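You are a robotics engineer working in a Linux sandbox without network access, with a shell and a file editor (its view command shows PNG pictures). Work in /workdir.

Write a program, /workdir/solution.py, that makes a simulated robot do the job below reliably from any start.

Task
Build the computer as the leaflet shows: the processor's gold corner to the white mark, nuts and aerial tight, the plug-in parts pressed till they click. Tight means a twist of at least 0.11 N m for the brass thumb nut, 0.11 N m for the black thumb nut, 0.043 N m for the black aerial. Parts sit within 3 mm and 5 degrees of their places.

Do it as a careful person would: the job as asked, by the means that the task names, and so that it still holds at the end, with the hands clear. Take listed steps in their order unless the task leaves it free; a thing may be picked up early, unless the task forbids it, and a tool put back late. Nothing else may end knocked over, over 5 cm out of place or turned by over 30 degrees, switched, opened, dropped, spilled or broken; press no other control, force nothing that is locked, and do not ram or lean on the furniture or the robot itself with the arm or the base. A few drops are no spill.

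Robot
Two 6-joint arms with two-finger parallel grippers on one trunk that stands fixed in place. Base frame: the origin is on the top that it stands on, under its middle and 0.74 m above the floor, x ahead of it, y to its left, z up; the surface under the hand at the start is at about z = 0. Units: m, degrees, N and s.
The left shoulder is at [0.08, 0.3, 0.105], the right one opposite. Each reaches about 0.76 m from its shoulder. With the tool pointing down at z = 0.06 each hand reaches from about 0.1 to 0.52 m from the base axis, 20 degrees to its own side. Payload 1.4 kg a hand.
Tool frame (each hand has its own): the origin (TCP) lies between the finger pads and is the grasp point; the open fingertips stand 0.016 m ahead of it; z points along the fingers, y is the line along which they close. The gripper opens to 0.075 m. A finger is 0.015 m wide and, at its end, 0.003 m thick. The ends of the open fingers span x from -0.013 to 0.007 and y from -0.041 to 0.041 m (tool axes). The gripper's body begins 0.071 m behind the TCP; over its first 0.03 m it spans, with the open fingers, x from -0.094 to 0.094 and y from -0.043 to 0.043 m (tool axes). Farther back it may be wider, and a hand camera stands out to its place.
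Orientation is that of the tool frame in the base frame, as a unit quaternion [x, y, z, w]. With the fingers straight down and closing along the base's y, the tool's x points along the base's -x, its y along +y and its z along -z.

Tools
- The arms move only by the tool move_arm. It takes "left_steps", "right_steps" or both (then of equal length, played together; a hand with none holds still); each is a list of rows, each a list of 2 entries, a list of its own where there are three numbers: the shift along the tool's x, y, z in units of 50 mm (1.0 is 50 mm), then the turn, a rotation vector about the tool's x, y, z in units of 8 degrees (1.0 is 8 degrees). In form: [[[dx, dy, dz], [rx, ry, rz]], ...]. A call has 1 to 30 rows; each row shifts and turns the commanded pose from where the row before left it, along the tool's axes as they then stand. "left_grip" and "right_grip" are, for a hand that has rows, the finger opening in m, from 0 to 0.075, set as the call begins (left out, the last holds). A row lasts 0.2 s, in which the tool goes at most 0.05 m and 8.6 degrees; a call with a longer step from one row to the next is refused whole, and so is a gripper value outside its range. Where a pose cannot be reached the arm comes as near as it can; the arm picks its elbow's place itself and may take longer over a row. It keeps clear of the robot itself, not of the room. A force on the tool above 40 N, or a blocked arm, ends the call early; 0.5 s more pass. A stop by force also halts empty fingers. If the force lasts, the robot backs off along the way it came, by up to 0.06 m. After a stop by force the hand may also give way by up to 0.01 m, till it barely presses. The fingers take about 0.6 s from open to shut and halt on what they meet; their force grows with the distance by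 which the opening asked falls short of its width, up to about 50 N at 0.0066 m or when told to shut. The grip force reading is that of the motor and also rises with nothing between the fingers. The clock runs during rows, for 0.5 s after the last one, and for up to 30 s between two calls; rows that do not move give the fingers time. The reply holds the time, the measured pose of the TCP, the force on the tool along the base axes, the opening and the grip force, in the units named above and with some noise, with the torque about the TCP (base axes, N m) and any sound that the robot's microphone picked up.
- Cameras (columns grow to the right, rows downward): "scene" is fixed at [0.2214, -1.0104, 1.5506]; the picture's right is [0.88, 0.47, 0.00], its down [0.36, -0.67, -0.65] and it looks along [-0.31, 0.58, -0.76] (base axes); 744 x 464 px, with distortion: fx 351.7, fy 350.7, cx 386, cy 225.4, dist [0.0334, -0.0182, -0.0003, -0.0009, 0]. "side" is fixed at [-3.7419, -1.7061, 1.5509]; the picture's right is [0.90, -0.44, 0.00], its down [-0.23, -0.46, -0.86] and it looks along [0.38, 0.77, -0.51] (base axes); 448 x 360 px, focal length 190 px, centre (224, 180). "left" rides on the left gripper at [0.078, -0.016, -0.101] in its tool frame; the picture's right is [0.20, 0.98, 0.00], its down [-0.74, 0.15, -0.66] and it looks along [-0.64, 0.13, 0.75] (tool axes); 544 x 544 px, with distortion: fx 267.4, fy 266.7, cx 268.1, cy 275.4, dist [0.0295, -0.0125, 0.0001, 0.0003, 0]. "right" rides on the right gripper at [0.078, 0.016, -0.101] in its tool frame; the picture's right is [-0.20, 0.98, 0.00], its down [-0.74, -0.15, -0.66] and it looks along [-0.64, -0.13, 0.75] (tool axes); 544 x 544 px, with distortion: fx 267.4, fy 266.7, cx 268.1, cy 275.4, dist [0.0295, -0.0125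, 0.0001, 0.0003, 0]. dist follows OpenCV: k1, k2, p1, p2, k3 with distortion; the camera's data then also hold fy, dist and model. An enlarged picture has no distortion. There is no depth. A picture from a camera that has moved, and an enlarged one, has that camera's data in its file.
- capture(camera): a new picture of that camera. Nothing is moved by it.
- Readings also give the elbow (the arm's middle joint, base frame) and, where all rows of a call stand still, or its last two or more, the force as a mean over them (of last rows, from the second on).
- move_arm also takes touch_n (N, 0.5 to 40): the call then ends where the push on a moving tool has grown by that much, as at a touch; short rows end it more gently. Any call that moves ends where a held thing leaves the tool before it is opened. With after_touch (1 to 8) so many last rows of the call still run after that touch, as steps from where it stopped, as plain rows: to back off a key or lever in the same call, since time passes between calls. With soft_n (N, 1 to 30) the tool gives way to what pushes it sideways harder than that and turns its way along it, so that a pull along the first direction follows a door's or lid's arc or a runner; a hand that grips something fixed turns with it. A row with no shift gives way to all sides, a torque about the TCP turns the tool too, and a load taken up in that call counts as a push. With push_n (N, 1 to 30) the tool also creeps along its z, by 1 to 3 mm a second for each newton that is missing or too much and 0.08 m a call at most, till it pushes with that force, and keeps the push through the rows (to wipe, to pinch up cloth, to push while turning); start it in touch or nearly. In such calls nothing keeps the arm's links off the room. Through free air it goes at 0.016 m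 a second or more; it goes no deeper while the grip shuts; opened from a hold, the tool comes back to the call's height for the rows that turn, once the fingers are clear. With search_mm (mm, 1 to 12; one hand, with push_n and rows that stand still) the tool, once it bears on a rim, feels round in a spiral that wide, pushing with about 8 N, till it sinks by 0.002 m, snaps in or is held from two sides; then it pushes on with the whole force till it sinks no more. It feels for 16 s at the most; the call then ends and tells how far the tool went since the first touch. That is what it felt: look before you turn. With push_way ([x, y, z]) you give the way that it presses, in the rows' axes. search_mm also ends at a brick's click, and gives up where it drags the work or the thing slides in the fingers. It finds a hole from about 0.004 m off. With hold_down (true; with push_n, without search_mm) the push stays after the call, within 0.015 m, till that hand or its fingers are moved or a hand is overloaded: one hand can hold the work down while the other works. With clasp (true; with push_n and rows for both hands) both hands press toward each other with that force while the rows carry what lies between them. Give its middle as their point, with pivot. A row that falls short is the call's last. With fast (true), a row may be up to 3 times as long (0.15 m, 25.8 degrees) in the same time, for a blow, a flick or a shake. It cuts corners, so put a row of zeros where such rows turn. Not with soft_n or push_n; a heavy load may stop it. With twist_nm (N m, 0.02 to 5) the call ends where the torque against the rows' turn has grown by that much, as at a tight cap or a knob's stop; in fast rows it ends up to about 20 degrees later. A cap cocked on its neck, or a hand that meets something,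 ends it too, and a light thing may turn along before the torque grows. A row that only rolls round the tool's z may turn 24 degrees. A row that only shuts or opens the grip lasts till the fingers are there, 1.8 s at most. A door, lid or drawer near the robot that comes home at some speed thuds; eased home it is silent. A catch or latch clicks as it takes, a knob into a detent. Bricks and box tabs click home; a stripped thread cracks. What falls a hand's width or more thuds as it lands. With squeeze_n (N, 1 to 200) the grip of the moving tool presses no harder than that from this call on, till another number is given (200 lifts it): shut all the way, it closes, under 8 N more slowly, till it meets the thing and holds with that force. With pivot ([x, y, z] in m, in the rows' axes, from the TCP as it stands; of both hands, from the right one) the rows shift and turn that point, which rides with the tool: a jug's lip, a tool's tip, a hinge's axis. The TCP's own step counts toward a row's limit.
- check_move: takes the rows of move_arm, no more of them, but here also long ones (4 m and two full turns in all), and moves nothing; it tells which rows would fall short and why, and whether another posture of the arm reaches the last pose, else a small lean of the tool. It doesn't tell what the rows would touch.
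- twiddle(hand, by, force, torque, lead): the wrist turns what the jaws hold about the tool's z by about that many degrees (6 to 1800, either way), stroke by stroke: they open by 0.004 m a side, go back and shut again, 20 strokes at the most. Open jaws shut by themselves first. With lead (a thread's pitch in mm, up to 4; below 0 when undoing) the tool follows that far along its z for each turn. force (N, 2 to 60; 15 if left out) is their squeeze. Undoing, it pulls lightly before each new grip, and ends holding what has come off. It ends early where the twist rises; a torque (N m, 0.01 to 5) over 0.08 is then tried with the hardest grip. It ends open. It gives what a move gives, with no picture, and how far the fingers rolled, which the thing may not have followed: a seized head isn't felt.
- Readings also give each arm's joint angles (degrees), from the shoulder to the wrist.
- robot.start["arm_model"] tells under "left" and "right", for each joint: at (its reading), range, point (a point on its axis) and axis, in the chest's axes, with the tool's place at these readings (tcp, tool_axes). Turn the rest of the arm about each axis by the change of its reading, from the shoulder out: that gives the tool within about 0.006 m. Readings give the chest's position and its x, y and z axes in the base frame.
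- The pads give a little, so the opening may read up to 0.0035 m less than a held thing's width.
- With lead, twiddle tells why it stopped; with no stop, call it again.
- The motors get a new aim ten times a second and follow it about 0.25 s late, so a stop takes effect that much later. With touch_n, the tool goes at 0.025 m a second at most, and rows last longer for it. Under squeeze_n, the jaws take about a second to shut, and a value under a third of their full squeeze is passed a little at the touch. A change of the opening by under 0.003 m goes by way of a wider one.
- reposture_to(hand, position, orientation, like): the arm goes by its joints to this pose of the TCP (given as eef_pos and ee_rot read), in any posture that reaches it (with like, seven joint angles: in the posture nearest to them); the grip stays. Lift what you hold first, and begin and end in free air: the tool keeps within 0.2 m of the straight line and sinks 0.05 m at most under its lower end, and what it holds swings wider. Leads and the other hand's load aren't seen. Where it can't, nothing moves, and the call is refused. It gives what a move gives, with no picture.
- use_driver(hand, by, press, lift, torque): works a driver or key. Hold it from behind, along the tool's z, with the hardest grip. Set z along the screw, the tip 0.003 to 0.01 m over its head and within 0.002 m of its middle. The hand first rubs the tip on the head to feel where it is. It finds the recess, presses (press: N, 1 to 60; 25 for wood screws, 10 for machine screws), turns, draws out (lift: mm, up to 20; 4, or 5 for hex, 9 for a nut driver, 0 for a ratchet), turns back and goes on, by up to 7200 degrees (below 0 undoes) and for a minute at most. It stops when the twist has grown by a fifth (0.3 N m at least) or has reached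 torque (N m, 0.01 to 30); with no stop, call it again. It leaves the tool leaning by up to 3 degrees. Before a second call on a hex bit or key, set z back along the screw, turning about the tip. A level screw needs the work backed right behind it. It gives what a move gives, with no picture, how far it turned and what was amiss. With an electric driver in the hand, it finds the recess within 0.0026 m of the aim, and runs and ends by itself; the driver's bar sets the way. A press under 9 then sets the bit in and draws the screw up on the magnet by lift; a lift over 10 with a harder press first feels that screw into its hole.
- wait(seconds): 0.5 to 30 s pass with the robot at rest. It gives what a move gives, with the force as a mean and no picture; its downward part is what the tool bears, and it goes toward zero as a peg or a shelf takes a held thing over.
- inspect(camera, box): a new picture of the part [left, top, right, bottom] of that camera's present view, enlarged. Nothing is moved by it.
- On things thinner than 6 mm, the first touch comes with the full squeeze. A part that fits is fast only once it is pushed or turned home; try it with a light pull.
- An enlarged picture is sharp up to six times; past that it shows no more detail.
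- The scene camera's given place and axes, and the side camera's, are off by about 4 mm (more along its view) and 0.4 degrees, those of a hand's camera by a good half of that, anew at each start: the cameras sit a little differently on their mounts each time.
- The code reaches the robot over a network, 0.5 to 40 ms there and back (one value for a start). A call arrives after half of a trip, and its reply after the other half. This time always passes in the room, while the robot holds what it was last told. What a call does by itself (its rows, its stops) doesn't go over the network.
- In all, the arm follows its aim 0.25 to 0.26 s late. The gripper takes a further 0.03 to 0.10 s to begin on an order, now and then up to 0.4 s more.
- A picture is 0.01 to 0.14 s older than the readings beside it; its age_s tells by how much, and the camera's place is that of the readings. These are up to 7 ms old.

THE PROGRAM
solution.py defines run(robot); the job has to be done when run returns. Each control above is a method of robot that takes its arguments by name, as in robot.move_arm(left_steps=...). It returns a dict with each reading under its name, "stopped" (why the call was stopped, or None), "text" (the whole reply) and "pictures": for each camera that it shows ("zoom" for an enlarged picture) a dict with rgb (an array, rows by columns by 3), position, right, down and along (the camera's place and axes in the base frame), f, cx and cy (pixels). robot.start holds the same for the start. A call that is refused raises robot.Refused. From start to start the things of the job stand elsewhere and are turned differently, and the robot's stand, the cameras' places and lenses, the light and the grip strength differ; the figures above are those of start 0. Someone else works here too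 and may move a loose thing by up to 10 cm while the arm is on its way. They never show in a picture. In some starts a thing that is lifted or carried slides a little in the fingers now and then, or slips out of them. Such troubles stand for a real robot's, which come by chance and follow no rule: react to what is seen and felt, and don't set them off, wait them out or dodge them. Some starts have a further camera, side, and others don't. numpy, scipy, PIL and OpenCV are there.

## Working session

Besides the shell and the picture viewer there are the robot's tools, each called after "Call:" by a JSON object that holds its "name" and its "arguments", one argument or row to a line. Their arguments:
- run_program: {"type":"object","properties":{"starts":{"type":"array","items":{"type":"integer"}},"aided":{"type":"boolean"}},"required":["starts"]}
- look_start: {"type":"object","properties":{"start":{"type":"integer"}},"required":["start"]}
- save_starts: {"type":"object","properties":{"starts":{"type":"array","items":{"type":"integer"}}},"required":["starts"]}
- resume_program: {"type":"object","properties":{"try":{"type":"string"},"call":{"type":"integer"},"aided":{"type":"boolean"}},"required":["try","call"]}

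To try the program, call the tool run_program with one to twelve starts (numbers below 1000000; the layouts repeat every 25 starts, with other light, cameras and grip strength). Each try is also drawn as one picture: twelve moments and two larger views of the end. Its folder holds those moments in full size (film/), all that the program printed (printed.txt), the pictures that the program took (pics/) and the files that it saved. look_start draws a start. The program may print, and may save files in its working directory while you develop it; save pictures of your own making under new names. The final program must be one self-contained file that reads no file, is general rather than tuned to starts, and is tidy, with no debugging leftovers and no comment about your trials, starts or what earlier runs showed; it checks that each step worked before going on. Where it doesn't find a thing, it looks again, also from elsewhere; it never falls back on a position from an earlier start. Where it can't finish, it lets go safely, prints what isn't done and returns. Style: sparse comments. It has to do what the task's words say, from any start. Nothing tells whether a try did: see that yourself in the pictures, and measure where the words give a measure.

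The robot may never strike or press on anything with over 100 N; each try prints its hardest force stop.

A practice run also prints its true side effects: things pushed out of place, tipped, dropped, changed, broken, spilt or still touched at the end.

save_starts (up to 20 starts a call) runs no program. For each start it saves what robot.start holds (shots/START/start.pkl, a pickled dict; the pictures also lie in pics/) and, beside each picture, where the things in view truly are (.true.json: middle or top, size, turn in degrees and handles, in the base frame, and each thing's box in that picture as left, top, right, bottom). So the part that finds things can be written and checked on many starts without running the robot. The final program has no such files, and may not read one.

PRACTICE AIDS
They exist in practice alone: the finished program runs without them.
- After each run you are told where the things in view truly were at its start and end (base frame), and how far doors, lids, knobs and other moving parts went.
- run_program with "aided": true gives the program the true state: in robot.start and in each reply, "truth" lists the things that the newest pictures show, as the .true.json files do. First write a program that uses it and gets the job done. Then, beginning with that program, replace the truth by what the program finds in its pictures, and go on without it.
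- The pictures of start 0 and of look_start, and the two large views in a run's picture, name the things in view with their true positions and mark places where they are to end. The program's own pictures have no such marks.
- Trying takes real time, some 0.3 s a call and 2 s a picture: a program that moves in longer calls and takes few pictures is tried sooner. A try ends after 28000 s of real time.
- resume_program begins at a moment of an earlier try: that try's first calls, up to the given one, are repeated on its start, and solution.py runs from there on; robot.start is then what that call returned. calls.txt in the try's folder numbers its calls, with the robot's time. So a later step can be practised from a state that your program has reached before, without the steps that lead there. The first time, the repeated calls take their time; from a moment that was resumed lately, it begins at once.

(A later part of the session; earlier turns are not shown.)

```bash
cd /workdir && cat src/a_geo.py src/b_shape.py src/c_things.py
```

```text
"""Builds the spare PC of the leaflet with two arms, guided by the hand cameras."""
import contextlib
import dataclasses
import functools
import itertools

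import cv2
import numpy as np
from scipy.spatial.transform import Rotation

MM = 0.001
DEG = np.pi / 180
UP = np.array([0.0, 0.0, 1.0])
DOWN = np.diag([-1.0, 1.0, -1.0])
PINCH = np.array([0.0, 0.0, 0.008])


# ---------------------------------------------------------------- poses

def rot(vector):
    return cv2.Rodrigues(np.asarray(vector, float))[0]


def rotvec(matrix):
    return Rotation.from_matrix(matrix[:3, :3]).as_rotvec()


def pose(position=(0, 0, 0), rotation=None):
    result = np.eye(4)
    result[:3, 3] = position
    if rotation is not None:
        result[:3, :3] = rotation
    return result


def at(x=0.0, y=0.0, z=0.0, yaw=0.0):
    """A pose from millimetres and degrees."""
    return pose(np.array([x, y, z]) * MM, rot(UP * yaw * DEG))


def raised(t, height):
    return at(z=height) @ t


def hand_pose(x, y, z, yaw, lean=0.0):
    """The tool with the middle of its fingertips at x, y, z, leaning its camera's side down."""
    return at(x, y, z, yaw) @ pose(rotation=rot([0, -lean * DEG, 0]) @ DOWN) @ pose(-PINCH)


def inv(t):
    return pose(-t[:3, :3].T @ t[:3, 3], t[:3, :3].T)


def apply(t, points):
    return np.asarray(points) @ t[:3, :3].T + t[:3, 3]


def nudged(t, twist):
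    """The pose t, shifted and turned in its own axes."""
    return t @ pose(twist[:3], rot(twist[3:]))


def twist_between(a, b):
    step = inv(a) @ b
    return np.r_[step[:3, 3], rotvec(step)]


def yaw_of(t):
    return np.arctan2(-t[0, 1], t[1, 1]) / DEG


def wrap(angle, period=360.0):
    return (angle + period / 2) % period - period / 2


def unit(v):
    return v / np.maximum(np.linalg.norm(v, axis=-1, keepdims=True), 1e-12)


def spread(x, y, z, roll, pitch, yaw):
    """The information matrix of a pose known to so many millimetres and degrees."""
    return np.diag(np.r_[np.array([x, y, z]) * MM, np.array([roll, pitch, yaw]) * DEG] ** -2.0)


def about(centre, place, info):
    """An information matrix that is given in the pose centre's axes, for a thing at place."""
    turn, shift = (inv(centre) @ place)[:3, :3], (inv(centre) @ place)[:3, 3]
    carried = np.block([[turn, np.cross(shift, turn.T).T], [np.zeros((3, 3)), turn]])
    return carried.T @ info @ carried


# ---------------------------------------------------------------- shapes

class Shape:
    """Edges and solids of a rigid thing, given in millimetres in its own frame."""

    def __init__(self, spacing=2.0):
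        self.spacing = spacing
        self.points = np.zeros((0, 3))
        self.tangents = np.zeros((0, 3))
        self.radii = np.zeros(0)
        self.boxes = []
        self.rods = []
        self.paint = []

    def add(self, points, tangents, radii=0.0):
        self.points = np.vstack([self.points, points * MM])
        self.tangents = np.vstack([self.tangents, np.broadcast_to(unit(tangents), points.shape)])
        self.radii = np.r_[self.radii, np.broadcast_to(radii, len(points)) * MM]
        return self

    def fractions(self, length):
        count = max(2, int(length / self.spacing + 0.37))
        return (np.arange(count) + 0.5) / count

    def line(self, a, b):
        a, b = np.array(a, float), np.array(b, float)
        return self.add(a + np.outer(self.fractions(np.linalg.norm(b - a)), b - a), b - a)

    def loop(self, corners):
        for a, b in zip(corners, corners[1:] + corners[:1]):
            self.line(a, b)
        return self

    def rect(self, x, y, dx, dy, z):
        return self.loop([(x + i * dx / 2, y + j * dy / 2, z) for i, j in ((-1, -1), (1, -1), (1, 1), (-1, 1))])

    def circle(self, x, y, radius, z):
        angle = 2 * np.pi * self.fractions(max(2 * np.pi * radius, 12 * self.spacing))
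        c, s = np.cos(angle), np.sin(angle)
        return self.add(np.c_[x + radius * c, y + radius * s, z + 0 * c], np.c_[-s, c, 0 * c])

    def solid(self, x, y, dx, dy, z0, z1):
        self.boxes.append(np.array([[x - dx / 2, y - dy / 2, z0], [x + dx / 2, y + dy / 2, z1]]) * MM)
        return self

    def cage(self, x, y, dx, dy, z0, z1):
        self.rect(x, y, dx, dy, z0).rect(x, y, dx, dy, z1)
        if z1 - z0 > 3:
            for cx in (x - dx / 2, x + dx / 2):
                for cy in (y - dy / 2, y + dy / 2):
                    self.line((cx, cy, z0), (cx, cy, z1))
        return self

    def box(self, *extent):
        return self.cage(*extent).solid(*extent)

    def well(self, x, y, dx, dy, wall, z0, z1):
        """Four walls round an opening of dx by dy."""
        self.cage(x, y, dx + 2 * wall, dy + 2 * wall, z0, z1).rect(x, y, dx, dy, z1)
        for side in (-0.5, 0.5):
            self.solid(x + side * (dx + wall), y, wall, dy + 2 * wall, z0, z1)
            self.solid(x, y + side * (dy + wall), dx + 2 * wall, wall, z0, z1)
        return self

    def flanks(self, x, y, r0, r1, z0, z1):
        part = self.fractions(z1 - z0)
        for side in (-1, 1):
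            self.add(np.c_[x + 0 * part, y + 0 * part, z0 + (z1 - z0) * part], UP, side * (r0 + (r1 - r0) * part))
        self.rods.append(np.array([x, y, min(r0, r1), z0, z1]) * MM)
        return self

    def rod(self, x, y, radius, z0, z1):
        return self.flanks(x, y, radius, radius, z0, z1).circle(x, y, radius, z0).circle(x, y, radius, z1)

    def painted(self, colour, x, y, dx, dy, z):
        """A level patch that is warm in colour (yellow to red), plain or dark."""
        grid = np.mgrid[-0.5:0.5:5j, -0.5:0.5:5j].reshape(2, -1).T * (dx, dy) + (x, y)
        self.paint.append((colour, np.c_[grid, np.full(len(grid), z)] * MM))
        return self

    def edges(self, eye):
        """Edge points as seen from eye, where the flanks of round things are outlines."""
        flat = (eye - self.points) * [1, 1, 0]
        toward = unit(flat)
        sine = np.clip(self.radii / np.maximum(np.linalg.norm(flat, axis=1), 1e-9), -1, 1)[:, None]
        return self.points + self.radii[:, None] * (toward * sine + np.cross(UP, toward) * np.sqrt(1 - sine ** 2))

    def hides(self, eye, points, margin):
        """Which points lie behind the solids, these being grown by margin."""
        ray = points - eye
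        ray[np.abs(ray) < 1e-9] = 1e-9
        hidden = np.zeros(len(points), bool)
        for low, high in self.boxes:
            a, b = (low - margin - eye) / ray, (high + margin - eye) / ray
            hidden |= np.minimum(a, b).max(1).clip(0) < np.minimum(np.maximum(a, b).min(1), 1)
        length = (ray[:, :2] ** 2).sum(1)
        for x, y, radius, z0, z1 in self.rods:
            start = eye[:2] - (x, y)
            middle = -(ray[:, :2] @ start) / length
            half = np.sqrt(np.maximum(middle ** 2 - (start @ start - (radius + margin) ** 2) / length, 0))
            a, b = (z0 - margin - eye[2]) / ray[:, 2], (z1 + margin - eye[2]) / ray[:, 2]
            hidden |= np.maximum(middle - half, np.minimum(a, b)).clip(0) < np.minimum(middle + half, np.maximum(a, b)).clip(None, 1)
        return hidden

    def distance(self, points):
        """How far the nearest of the points is from the solids."""
        nearest = 1.0
        for low, high in self.boxes:
            nearest = min(nearest, gap(np.maximum(low - points, points - high)))
        for x, y, radius, z0, z1 in self.rods:
            aside = np.hypot(points[:, 0] - x, points[:, 1] - y) - radius
            nearest = min(nearest, gap(np.c_[aside, np.maximum(z0 - points[:, 2], points[:, 2] - z1)]))
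        return nearest


def gap(outside):
    return float((np.linalg.norm(outside.clip(0), axis=1) + outside.max(1).clip(None, 0)).min())


class Thing:
    """A rigid thing that rests on its base: another thing, a hand, or with None the table."""

    def __init__(self, name, shape, height=0.0, weight=0.0, base=None, local=None):
        self.name, self.shape, self.height, self.weight = name, shape, height, weight
        self.base, self.local = base, local

    @property
    def place(self):
        if self.base is None:
            return self.local
        return None if self.base.place is None else self.base.place @ self.local

    def put(self, place, base=None):
        self.base, self.local = base, place if base is None else inv(base.place) @ place


def clearance(points, things):
    """The gap in millimetres between the points and the things, up to 30."""
    nearest = 30 * MM
    for thing in things:
        local = apply(inv(thing.place), points)
        low, high = thing.shape.points.min(0), thing.shape.points.max(0)
        local = local[np.all((local > low - nearest) & (local < high + nearest), axis=1)]
        if len(local):
            nearest = min(nearest, max(thing.shape.distance(local), 0))
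    return nearest / MM


# ---------------------------------------------------------------- the things

def finger_shape(opening):
    """The outline of the fingers as their own camera sees it, in the tool frame."""
    shape = Shape(1.5)
    for side in (-1, 1):
        for chain in (((6.8, 2.67, 15.25), (7.33, 7.32, -13), (8.4, 19.44, -45)),
                      ((6.8, 0.25, 15.25), (-5.96, 0.25, 14.9), (-26.74, 0.25, -13), (-43.1, 1.73, -30))):
            corners = [(x, side * (opening / MM / 2 + y), z) for x, y, z in chain]
            for a, b in zip(corners, corners[1:]):
                shape.line(a, b)
    return shape


def finger_blocks(opening):
    """Convex pieces of both fingers, each as its eight corners in the tool frame."""
    sections = ((15.5, -6, 7, 2.8), (-13, -27, 7.5, 7.5), (-45, -58, 9, 20), (-70, -82, 10, 30))
    rings = [[np.array([(x, side * (opening / MM / 2 + y), z) for x in (back, front) for y in (0, thick)]) * MM
              for z, back, front, thick in sections] for side in (-1, 1)]
    return [np.vstack(pair) for ring in rings for pair in zip(ring, ring[1:])]


@functools.lru_cache
def hand_points(opening):
    """Points all over the hand and its camera, in the tool frame."""
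    def fill(corners, counts):
        weights = [np.c_[1 - part, part] for part in map(lambda n: np.linspace(0, 1, n), counts)]
        return np.einsum("ai,bj,ck,ijkd->abcd", *weights, corners.reshape(2, 2, 2, 3)).reshape(-1, 3)

    points = [fill(block, (10, 7, 2)) for block in finger_blocks(opening)]
    for xs, ys, zs in (((-45, 12), (-45, 45), (-71, -100)), ((-90, -45), (-30, 30), (-71, -130)),
                       ((72, 100), (-30, 30), (-97, -125))):
        points.append(fill(np.array([(x, y, z) for x in xs for y in ys for z in zs]) * MM, (7, 9, 3)))
    return np.vstack(points)


BOARD_HOLES = ((-77, 77), (77, -77), (77, 77), (-60, -77))


def fixture_shape():
    """The robot's own pole and the feet of its arms."""
    shape = Shape(20).rod(0, 0, 52, 0, 500)
    for y in (-300, 300):
        shape.rod(60, y, 50, 0, 145).box(20, y, 100, 180, 0, 55)
    return shape


def support_shape(part):
    """The block or rest on which a part lies."""
    side = min(np.ptp(part.shape.points[:, 0]) / MM + 24, 150)
    return Shape(20).box(0, 0, side, side, 0, part.height - 2)


def frame_shape():
    shape = Shape(3).rect(0, 0, 200, 300, 0).solid(0, 0, 199, 299, -6, -0.3).painted("plain", 0, 50, 100, 100, 0)
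    for x in (-80, -42):
        shape.well(x, -98, 13.3, 73.8, 1.45, 0, 23.3)
    shape.cage(42, -98, 100.6, 60.6, 0, 10.5)
    for side in (-1, 1):
        shape.solid(42 + side * 49.3, -98, 2, 60.6, 0, 10.5).solid(42, -98 + side * 29.3, 100.6, 2, 0, 10.5)
    shape.spacing = 1.5
    for (x, y), top in zip(BOARD_HOLES, (25, 25, 16, 16)):
        shape.rod(x, y + 55, 4.3, 0, 9.5).flanks(x, y + 55, 1.9, 1.9, 9.5, top)
    return shape


def board_shape():
    shape = Shape(2.5).rect(0, 0, 170, 170, 0).solid(0, 0, 170, 170, -1.6, 0)
    for x, y in BOARD_HOLES:
        shape.circle(x, y, 2.75, 0)
    for x, y, dx, dy in ((-40, 71, 12, 12), (-18, 71, 14, 8), (-50, -12, 10, 10), (30, -12, 16, 8), (0, -73, 40, 8)):
        shape.rect(x, y, dx + 0.5, dy + 0.5, 0.6)
    shape.loop([(-34.2, 62.2, 0), (-19.7, 62.2, 0), (-34.2, 47.7, 0)])
    shape.box(0, 28, 43.8, 43.8, 0, 5.3).rect(0, 28, 32.3, 32.3, 5.4).painted("warm", 0, 28, 26, 26, 5.4)
    for x in (-43, 43):
        shape.rod(x, 28, 3.4, 0, 37).flanks(x, 28, 1.9, 1.9, 37, 52)
    for y in (-30, -55):
        shape.box(3.2, y, 138, 8.4, 0, 6)
    shape.box(-76, 8, 8.35, 46.8, 0, 9.15).box(72, 16, 23.7, 61.4, 0, 23.5).box(72, 30, 11.2, 18.7, 23.5, 32.8)
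    for k in range(5):
        shape.circle(4 + 9 * k, 74, 2.73, 7.5)
    return shape.flanks(72, -2, 2.75, 2.75, 27, 33)


def processor_shape():
    shape = Shape(1.2).rect(0, 0, 37.9, 38, 1).solid(0, 0, 37.9, 38, 0, 1).rect(0, 0, 35.65, 35.2, 4).solid(0, 0, 35.65, 35.2, 0, 4)
    shape.line((-2.5, 17.6, 4), (-17.33, 2.77, 4))
    return shape.painted("warm", -13.5, 13.5, 5, 5, 4).painted("plain", 5, -5, 20, 20, 4)


def sink_shape():
    shape = Shape(1.5).box(0, 0, 56, 56.3, 2, 32).painted("plain", 0, 0, 50, 50, 32)
    for x in (-1, 1):
        shape.rect(x * 40.5, 0, 24.8, 21.3, 32).solid(x * 40.5, 0, 24.8, 21.3, 28, 32).circle(x * 43, 0, 3, 32)
        for y in (-1, 1):
            shape.flanks(x * 23.5, y * 23.5, 1.7, 1.7, 33, 38)
    return shape


def fan_shape():
    shape = Shape(1.5).box(0, 0, 55.7, 55.7, 0, 15).circle(0, 0, 26, 15).circle(0, 0, 10.4, 15)
    for x in (-23.4, 23.4):
        shape.circle(x, -23.4, 2.2, 15).circle(x, 23.4, 2.2, 15)
    return shape.painted("plain", 0, 0, 50, 50, 15)


def supply_shape():
    shape = Shape(2).box(0, 0, 94.5, 54.5, 0, 45).rect(-26, 0, 29, 42.5, 45)
    return shape.circle(20.1, 0, 21.15, 45).circle(20.1, 0, 21.75, 45).painted("warm", -26, 0, 22, 34, 45).painted("plain", 20, 0, 40, 40, 45)


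def nut_shape(colour):
    shape = Shape(0.8).rod(0, 0, 10.6, 5, 15).circle(0, 0, 2.3, 15)
    return shape.painted(colour, 0, 0, 12, 12, 15)


def stand_shape():
    shape = Shape(2.5).rect(0, 0, 170, 170, 8).solid(0, 0, 170, 170, 0, 8).painted("warm", -79, 0, 5, 156, 8)
    for y in (66, 30):
        shape.well(0, y, 135, 8.5, 3.56, 8, 26.4)
    for x in (24, 66):
        shape.well(x, -38, 11.6, 72.1, 3.56, 8, 24.4)
    return shape.well(-64, -12, 6.6, 13.9, 3.56, 8, 16.5).well(-16, -38, 3, 42, 3.56, 8, 16.6)


def memory_shape():
    return Shape(1.5).box(0, 0, 128, 6.2, 6, 34).box(0, 0, 133.3, 1.4, 0, 31)


def disk_shape():
    shape = Shape(2).box(0, 0, 9.65, 70, 0, 100).line((-4.83, -27, 71.4), (-4.83, 27, 71.4))
    return shape.loop([(-4.83, -27, 41.4), (-4.83, 27, 41.4), (-4.83, 27, 91.4), (-4.83, -27, 91.4)])


def card_shape():
    shape = Shape(2).box(0, 0, 1.6, 92, 10, 62).box(-4.85, 0, 8.1, 34, 28, 60)
    return shape.box(-7.25, 38, 12.9, 20, 22, 38).box(-7.25, 38, 12.9, 20, 42, 58)


def stick_shape():
    return Shape(1).box(0, 0, 7.6, 17, 12.2, 51.7).box(0, 0, 4.5, 12, 0, 12.2)


def aerial_shape():
    shape = Shape(1.5).rod(0, 0, 7.2, 0, 18)
    for k in range(4):
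        shape.flanks(0, 0, 6.6 - 0.71 * k, 5.89 - 0.71 * k, 18 + 19.25 * k, 37.25 + 19.25 * k)
    return shape
```

```bash
cd /workdir && cat src/d_vision.py src/e_chain.py
```

```text
# ---------------------------------------------------------------- vision

NOISE = 1.5
SCATTER = np.vstack([np.zeros(6), np.random.default_rng(0).normal(size=(199, 6))])


class View:
    """One picture, freed of distortion, with the camera's pose."""

    def __init__(self, picture, camera):
        self.camera, self.arm, self.joints = camera, None, None
        self.focal = np.array([picture["f"], picture.get("fy", picture["f"])], float)
        self.centre = np.array([picture["cx"], picture["cy"]], float)
        self.rgb = np.ascontiguousarray(picture["rgb"])
        if "dist" in picture:
            matrix = np.array([[self.focal[0], 0, self.centre[0]], [0, self.focal[1], self.centre[1]], [0, 0, 1]])
            maps = cv2.initUndistortRectifyMap(matrix, np.asarray(picture["dist"], float), None, matrix,
                                               self.rgb.shape[1::-1], cv2.CV_32FC1)
            self.rgb = cv2.remap(self.rgb, *maps, cv2.INTER_CUBIC, borderMode=cv2.BORDER_REPLICATE)
        self.image = cv2.GaussianBlur(self.rgb.astype(np.float32), (0, 0), 0.7)
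        self.clear = np.zeros(self.rgb.shape[:2], np.uint8)
        self.clear[4:-4, 4:-4] = 1

    def mask_hand(self, mount, opening):
        hand = np.zeros_like(self.clear)
        for block in finger_blocks(opening):
            cv2.fillConvexPoly(hand, cv2.convexHull(self.pixels(apply(inv(mount), block)).astype(np.int32)), 1)
        hand[max(0, int(self.centre[1] + 0.36 * self.focal[1])):] = 1
        size = 2 * int(3 + self.focal[0] / 200) + 1
        self.clear[cv2.dilate(hand, cv2.getStructuringElement(cv2.MORPH_ELLIPSE, (size, size))) > 0] = 0

    def pixels(self, local):
        return local[..., :2] / np.maximum(local[..., 2:], 0.005) * self.focal + self.centre

    def project(self, points):
        return self.pixels(apply(inv(self.camera), points))

    def shows(self, pixels):
        x = np.clip(pixels[..., 0], 0, self.clear.shape[1] - 1).astype(int)
        y = np.clip(pixels[..., 1], 0, self.clear.shape[0] - 1).astype(int)
        return self.clear[y, x] > 0

    def on_level(self, pixels, height):
        """Where the pixels' rays meet a level plane."""
        pixels = np.atleast_2d(pixels)
        rays = np.c_[(pixels - self.centre) / self.focal, np.ones(len(pixels))] @ self.camera[:3, :3].T
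        return self.camera[:3, 3] + rays * (height - self.camera[2, 3]) / np.minimum(rays[:, 2:], -1e-3)

    def outline(self, shape, place, others=()):
        """The shape's edge points that are in sight, with their tangents, in its own frame."""
        eye = (inv(place) @ self.camera)[:3, 3]
        points = shape.edges(eye)
        keep = np.flatnonzero(self.shows(self.project(apply(place, points))))
        keep = keep[~shape.hides(eye, points[keep], -0.04 * MM)]
        for other in others:
            into = inv(other.place) @ place
            keep = keep[~other.shape.hides(apply(into, eye), apply(into, points[keep]), 0.4 * MM)]
        return points[keep], shape.tangents[keep]

    def detail(self, shape, place, others):
        """How wholly and how steeply the view shows a thing, from 0 to 1."""
        eye = (inv(place) @ self.camera)[:3, 3]
        facing = np.sum(~shape.hides(eye, shape.edges(eye), -0.04 * MM))
        return (len(self.outline(shape, place, others)[0]) / max(facing, 1)) ** 2 * unit(eye)[2]

    def normals(self, place, points, tangents):
        pixels = self.project(apply(place, points))
        along = unit(self.project(apply(place, points + tangents * 1e-4)) - pixels)
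        return pixels, along[:, ::-1] * [-1, 1]

    def steps(self):
        """The leaflet's steps: a name, the arm, the part, its handling, what it goes onto and its seats there."""
        left, right, frame, board, brass, black = self.left, self.right, self.frame, self.board, self.brass, self.black
        return [
            ("main board", left, board, BOARD, frame, [at(0, 55, 11.6)]),
            ("brass nut A", right, brass[0], NUT, board, [at(-77, 77)]),
            ("brass nut B", right, brass[1], NUT, board, [at(77, -77)]),
            ("processor", left, self.processor, PROCESSOR, board, [at(0, 28, 5.3)]),
            ("heat sink", left, self.sink, SINK, board, [at(0, 28, 9.3, yaw) for yaw in (0, 180)]),
            # The first nut is left slack till the second is on, so that the heat sink is drawn down level.
            ("far black nut", right, black[0], NUT, board, [at(43, 28, 41.3)], 240),
            ("near black nut", right, black[1], NUT, board, [at(-43, 28, 41.3)]),
            ("tightening the far black nut", right, black[0], NUT, board, [at(43, 28, 41.3)]),
            ("power supply", right, self.supply, SUPPLY, frame, [at(42, -98, 1)]),
            ("fan", left, self.fan, FAN, board, [at(0, 28, 41.3, yaw) for yaw in (0, 90, 180, 270)]),
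            ("first memory stick", right, self.memory[0], MEMORY, board, [at(3.2, -30)]),
            ("second memory stick", right, self.memory[1], MEMORY, board, [at(3.2, -55)]),
            ("first disk", right, self.disks[0], DISK, frame, [at(-42, -98, 1)]),
            ("second disk", right, self.disks[1], DISK, frame, [at(-80, -98, 1)]),
            ("network card", right, self.card, CARD, board, [at(-76, 8)]),
            ("boot stick", right, self.stick, STICK, board, [at(72, 30, 23.5)]),
            ("aerial", right, self.aerial, AERIAL, board, [at(72, -2, 28)]),
        ]

    def jacobian(self, place, points, normals):
        """How the edge points move along their normals as the thing is nudged."""
        into = inv(self.camera) @ place
        local = apply(into, points)
        flat = normals * self.focal / local[:, 2:]
        pull = np.c_[flat, -(flat * local[:, :2]).sum(1) / local[:, 2]] @ into[:3, :3]
        return np.c_[pull, np.cross(points, pull)]


class Fit:
    """A fitted pose with its information matrix; share of the edge points were found, merit more than by chance."""

    def __init__(self, place, info=np.zeros((6, 6)), share=0.0, merit=0.0):
        self.place, self.info, self.share, self.merit, self.view = place, info, share, merit, None


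def match(offsets, weights, moved, width):
    """Each edge point's likely offset among its candidates, and the trust in it."""
    likely = weights * np.exp(-0.5 * ((offsets - moved[..., None]) / width[:, None]).astype(np.float32).clip(-8, 8) ** 2)
    total = likely.sum(-1)
    return (likely * offsets).sum(-1) / (total + 1e-12), total / (total + 0.15)


def anneal(edges, prior, back, twists, shrinks):
    """Draws each of the twists toward the edges under ever narrower gates; returns them, the best first."""
    offsets, weights, jacobian, span = edges
    for shrink in shrinks:
        aim, trust = match(offsets, weights, twists @ jacobian.T, np.maximum(span * shrink, 0.8))
        weighted = jacobian.T * trust[:, None] / NOISE ** 2
        twists = np.linalg.solve(weighted @ jacobian + prior, weighted @ aim[..., None] + (prior @ back)[:, None])[..., 0]
    cost = ((twists - back) @ prior * (twists - back)).sum(1)
    return twists[np.argsort(cost / 250 - trust.mean(1))]


def fit_edges(views, shape, place, prior, reach, others=(), anchor=None):
    """Moves a shape from place onto the edges in the views, looking up to reach (mm) aside."""
    anchor = place if anchor is None else anchor
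    for scale in (1.0, 0.3, 0.0):
        parts = []
        for view in views:
            points, tangents = view.outline(shape, place, others)
            if len(points) > 3:
                pixels, normals = view.normals(place, points, tangents)
                depth = np.median(apply(inv(view.camera) @ place, points)[:, 2])
                span = float(np.clip(scale * reach * MM * view.focal[0] / depth, 2.5, 60))
                parts.append((*view.steps(pixels, normals, int(span) + 2), view.jacobian(place, points, normals),
                              np.full(len(points), span)))
        if not parts:
            return Fit(place)
        edges = offsets, weights, jacobian, span = [np.concatenate(part) for part in zip(*parts)]
        back, twists = twist_between(place, anchor), np.zeros((1, 6))
        if scale:
            scaled = jacobian / span[:, None]
            twists = SCATTER[:int(200 * scale)] @ np.linalg.inv(np.linalg.cholesky(prior + 9 * scaled.T @ scaled / len(span)))
            some = [part[::1 + len(span) // 150] for part in edges]
            twists = anneal(some, prior, back, twists, (0.2, 0.15, 0.1))[:16]
        twist = anneal(edges, prior, back, twists, (0.1, 0.07, 0.05, 0.04, 0.03))[0]
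        place = nudged(place, twist)
    trust = match(offsets, weights, jacobian @ twist + np.array([[0], [-3.2], [3.2]]), np.full(len(span), 0.8))[1]
    found = np.mean(trust > 0.4, axis=1)
    return Fit(place, (jacobian.T * trust[0]) @ jacobian / NOISE ** 2, found[0], found[0] - 0.4 * (found[1] + found[2]))


def is_warm(colours):
    return colours[..., 0] > 1.3 * colours[..., 2] + 4


def colour_share(view, shape, place):
    """How much of the shape's worst patch has the colour that it should."""
    worst = 1.0
    for colour, points in shape.paint:
        pixels = view.project(apply(place, points))
        pixels = pixels[view.shows(pixels) & ~shape.hides((inv(place) @ view.camera)[:3, 3], points, -0.1 * MM)].astype(int)
        seen = view.image[pixels[:, 1], pixels[:, 0]]
        bright = is_warm(seen) | (seen[:, 0] > 215)
        if len(seen):
            worst = min(worst, {"warm": bright, "plain": ~is_warm(seen), "dark": ~bright}[colour].mean())
    return worst


def evidence(views, height, corner, cell, size):
    """Maps of a level plane: the strength of edges in eight directions, then the warm colour."""
    maps = np.zeros((9, *size), np.float32)
    for view in views:
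        into, drop = inv(view.camera), view.camera[2, 3] - height
        plane = np.c_[into[:3, 1] * cell / 2, into[:3, 0] * cell / 2, apply(into, np.r_[corner - cell / 4, height])]
        warp = np.array([[view.focal[0], 0, view.centre[0]], [0, view.focal[1], view.centre[1]], [0, 0, 1]]) @ plane
        blurred = cv2.GaussianBlur(view.image, (0, 0), 0.2 * cell * view.focal[0] / max(drop, 0.05))
        flat = cv2.warpPerspective(np.dstack([blurred, view.clear.astype(np.float32)]), warp, (2 * size[1], 2 * size[0]),
                                   flags=cv2.INTER_LINEAR | cv2.WARP_INVERSE_MAP)
        flat = cv2.resize(flat, size[::-1], interpolation=cv2.INTER_AREA)
        x, y = np.ogrid[:size[0], :size[1]]
        x, y = corner[0] + x * cell - view.camera[0, 3], corner[1] + y * cell - view.camera[1, 3]
        steep = (np.hypot(x, y) < 1.8 * drop) & (x * view.camera[0, 2] + y * view.camera[1, 2] > drop * view.camera[2, 2])
        usable = cv2.erode(((flat[..., 3] > 0.99) & steep).astype(np.uint8), None)
        dx, dy = (cv2.Sobel(flat[..., :3], -1, *order, scale=0.25) for order in ((0, 1), (1, 0)))
        xx, yy, xy = (dx * dx).sum(2), (dy * dy).sum(2), (dx * dy).sum(2)
        strength = usable * np.clip(np.sqrt(xx + yy) / (6 + 0.05 * flat[..., :3].mean(2)) - 0.5, 0, 1) / (xx + yy + 1e-6)
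        for k in range(8):
            facing = (yy - xx) * np.cos(k * np.pi / 4) - 2 * xy * np.sin(k * np.pi / 4)
            maps[k] = np.maximum(maps[k], strength * (1.6 * facing - 0.5 * (xx + yy)))
        maps[8] = np.maximum(maps[8], usable * is_warm(flat))
    maps = np.array([cv2.dilate(layer, None) * 0.7 + layer * 0.3 for layer in maps.clip(0, 1)])
    maps[:8] -= 0.7 * cv2.blur(maps[:8].mean(0), (15, 15))
    return maps


def candidates(views, shape, height, area, count, taken):
    """Upright poses in the area at which the shape agrees best with the views, and their grain in millimetres."""
    radius = np.linalg.norm(shape.points[:, :2], axis=1).max()
    cell = max(radius / 25, 1.2 * MM)
    keep = np.flatnonzero((np.abs(shape.tangents[:, 2]) < 0.1) & ~shape.hides(9 * UP, shape.points, -0.01 * MM))
    keep = keep[np.unique(np.round(shape.points[keep] / cell / 2.5), axis=0, return_index=True)[1]]
    warm = np.vstack([np.zeros((0, 3))] + [patch[::3] for colour, patch in shape.paint if colour == "warm"])
    points = np.vstack([shape.points[keep], warm])
    angles = np.arctan2(shape.tangents[keep, 1], shape.tangents[keep, 0]) / DEG
    levels = np.round(points[:, 2] / cell)
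    common = sorted(set(levels), key=lambda level: -np.sum(levels == level))[:2]
    chosen = np.flatnonzero(np.isin(levels, common))
    chosen = chosen[np.linspace(0, len(chosen) - 1, min(len(chosen), 100)).astype(int)]
    rim = int(radius / cell) + 2
    corner, inner = area[0] - rim * cell, np.ceil((area[1] - area[0]) / cell).astype(int)
    maps = {level: evidence(views, height + points[levels == level, 2].mean(), corner, cell, tuple(inner + 2 * rim))
            for level in common}
    free = np.ones(inner, np.float32)
    for thing in taken:
        cells = (apply(thing.place, thing.shape.points)[:, :2] - area[0]) / cell
        cv2.fillConvexPoly(free, cv2.convexHull(cells[:, ::-1].astype(np.int32)), 0)
    peaks = []
    for yaw in range(0, 360 if radius > 15 * MM else 1, 5):
        cells = np.round(points @ rot(UP * yaw * DEG).T / cell).astype(int) + rim
        ways = np.r_[np.round((angles + yaw) / 22.5) % 8, np.full(len(warm), 8)].astype(int)
        score = np.zeros(inner, np.float32)
        for (i, j, _), way, level in zip(cells[chosen], ways[chosen], levels[chosen]):
            score += maps[level][way, i:i + inner[0], j:j + inner[1]]
        score *= free
        for _ in range(count):
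            i, j = np.unravel_index(score.argmax(), score.shape)
            peaks.append((score[i, j], area[0] + np.array([i, j]) * cell, yaw))
            score[max(i - 5, 0):i + 6, max(j - 5, 0):j + 6] = 0
    best = []
    for _, spot, yaw in sorted(peaks, key=lambda peak: -peak[0]):
        if len(best) < count and all(np.linalg.norm(spot - other) > 4 * cell or abs(wrap(yaw - angle)) > 20 for other, angle in best):
            best.append((spot, yaw))
    return [at(*spot / MM, height / MM, yaw) for spot, yaw in best], cell / MM


# ---------------------------------------------------------------- kinematics

MOVING_JOINTS = [0, 1, 3, 4, 5, 6]
STIFFNESS = np.array([80.0, 80.0, 80.0, 10.0, 10.0, 10.0])


class Chain:
    """One arm's joints, as the robot describes them."""

    def __init__(self, model, chest):
        self.home = np.array(model["at"])[MOVING_JOINTS] * DEG
        self.limits = np.array(model["range"])[MOVING_JOINTS] * DEG
        self.points = np.array(model["point"])[MOVING_JOINTS] + chest
        self.axes = unit(np.array(model["axis"])[MOVING_JOINTS])
        self.tool = pose(np.array(model["tcp"]) + chest, Rotation.from_matrix(np.array(model["tool_axes"]).T).as_matrix())

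    def links(self, joints):
        """The tool's pose, and each joint's axis and point."""
        moved, axes, points = np.eye(4), [], []
        for axis, point, angle in zip(self.axes, self.points, joints - self.home):
            axes.append(moved[:3, :3] @ axis)
            points.append(apply(moved, point))
            turn = rot(axis * angle)
            moved = moved @ pose(point - turn @ point, turn)
        return moved @ self.tool, np.array(axes), np.array(points)

    def forward(self, joints):
        return self.links(joints)[0]

    def jacobian(self, joints):
        tool, axes, points = self.links(joints)
        return np.vstack([np.cross(axes, tool[:3, 3] - points).T, axes.T])

    def inverse(self, target, seed=None):
        joints = self.home.copy() if seed is None else seed.copy()
        for _ in range(30):
            tool, axes, points = self.links(joints)
            error = np.r_[target[:3, 3] - tool[:3, 3], cv2.Rodrigues(target[:3, :3] @ tool[:3, :3].T)[0].ravel()]
            if np.abs(error).max() < 2e-5:
                return wrap(joints, 2 * np.pi)
            jacobian = np.vstack([np.cross(axes, tool[:3, 3] - points).T, axes.T])
            step = jacobian.T @ np.linalg.solve(jacobian @ jacobian.T + 1e-6 * np.eye(6), error)
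            joints = joints + step * min(1, 0.3 / np.abs(step).max())
        return None

    def margin(self, joints):
        """Degrees to the nearest joint limit or to a stretched elbow."""
        return min((joints - self.limits[:, 0]).min(), (self.limits[:, 1] - joints).min(), (joints[2] - 26 * DEG) / 2) / DEG


class Calibration:
    """Learns from sights of still things how the true tool pose differs from the motors' readings."""

    DOUBT = np.r_[np.array([0.5, 0.5, 0.5, 1.8, 1.8, 1.8, 0.3, 0.3, 0.1, 0.2, 0.2]) * DEG, np.full(3, 1.5 * MM)]
    SAG = np.r_[np.array([0, 0.4, 0.3, -0.6, 0, 0, 0, -1.0, 0, 0, 0]) * DEG, np.zeros(3)]
    PLAY = np.linalg.inv(spread(0.5, 0.5, 0.5, 0.17, 0.17, 0.17))

    def __init__(self, chain):
        self.chain = chain
        self.errors = self.SAG.copy()
        self.origin = np.eye(4)
        self.base = self.base_for(self.errors)
        self.marks = {}
        self.sights = []

    def base_for(self, errors):
        tilt = rot(errors[6:9])
        at_home = self.chain.forward(self.chain.home + errors[:6])[:3, 3]
        return self.origin @ pose(self.chain.tool[:3, 3] - tilt @ at_home + errors[11:], tilt)

    def flange(self):
        return pose(rotation=rot([*self.errors[9:11], 0]))

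    def tool(self, joints):
        return self.base @ self.chain.forward(joints + self.errors[:6]) @ self.flange()

    def joints(self, tool, seed=None):
        found = self.chain.inverse(inv(self.base) @ tool @ inv(self.flange()), seed)
        return None if found is None else found - self.errors[:6]

    def add(self, name, place, prior, joints, seen, info):
        """Takes in that the thing near place was seen at this pose in the tool frame."""
        self.marks.setdefault(name, [place, place, prior])
        self.sights.append((name, joints, seen, np.linalg.inv(info + spread(20, 20, 20, 5, 5, 5))))
        for _ in range(2):
            self.improve()

    def agree(self, name, place):
        """Takes over the other arm's idea of where a thing stands."""
        self.origin = place @ inv(self.marks[name][0]) @ self.origin
        self.marks[name][:2] = place, place
        self.base = self.base_for(self.errors)

    def improve(self):
        count, names = len(self.errors), list(self.marks)
        normal, pull = np.zeros((count + 6 * len(names),) * 2), np.zeros(count + 6 * len(names))
        normal[:count, :count] = np.diag(self.DOUBT ** -2)
        pull[:count] = (self.SAG - self.errors) / self.DOUBT ** 2
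        spans = {name: slice(count + 6 * k, count + 6 * k + 6) for k, name in enumerate(names)}
        for name, (place, anchor, prior) in self.marks.items():
            normal[spans[name], spans[name]] = prior
            pull[spans[name]] = prior @ twist_between(place, anchor)
        at_home = self.chain.jacobian(self.chain.home)[:3]
        for name, joints, seen, doubt in self.sights:
            place, tool = self.marks[name][0], self.tool(joints)
            measured = place @ inv(seen)
            miss = np.r_[measured[:3, 3] - tool[:3, 3], rotvec(measured[:3, :3] @ tool[:3, :3].T)]
            carried = np.block([[place[:3, :3], np.cross(place[:3, :3].T, tool[:3, 3] - place[:3, 3]).T],
                                [np.zeros((3, 3)), place[:3, :3]]])
            slope = np.zeros((6, len(pull)))
            slope[:, :6] = self.chain.jacobian(joints)
            slope[:3, :6] -= at_home
            slope[:, 6:9] = np.vstack([np.cross(np.eye(3), tool[:3, 3] - self.chain.tool[:3, 3]).T, np.eye(3)])
            slope[3:, 9:11] = tool[:3, :2]
            slope[:3, 11:count] = np.eye(3)
            slope[:, spans[name]] = -carried
            weight = np.linalg.inv(carried @ doubt @ carried.T + self.PLAY)
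            weight /= 1 + miss @ weight @ miss / 100
            normal += slope.T @ weight @ slope
            pull += slope.T @ weight @ miss
        step = np.linalg.solve(normal, pull)
        self.errors = self.errors + step[:count]
        self.base = self.base_for(self.errors)
        for name, mark in self.marks.items():
            mark[0] = nudged(mark[0], step[spans[name]])
```

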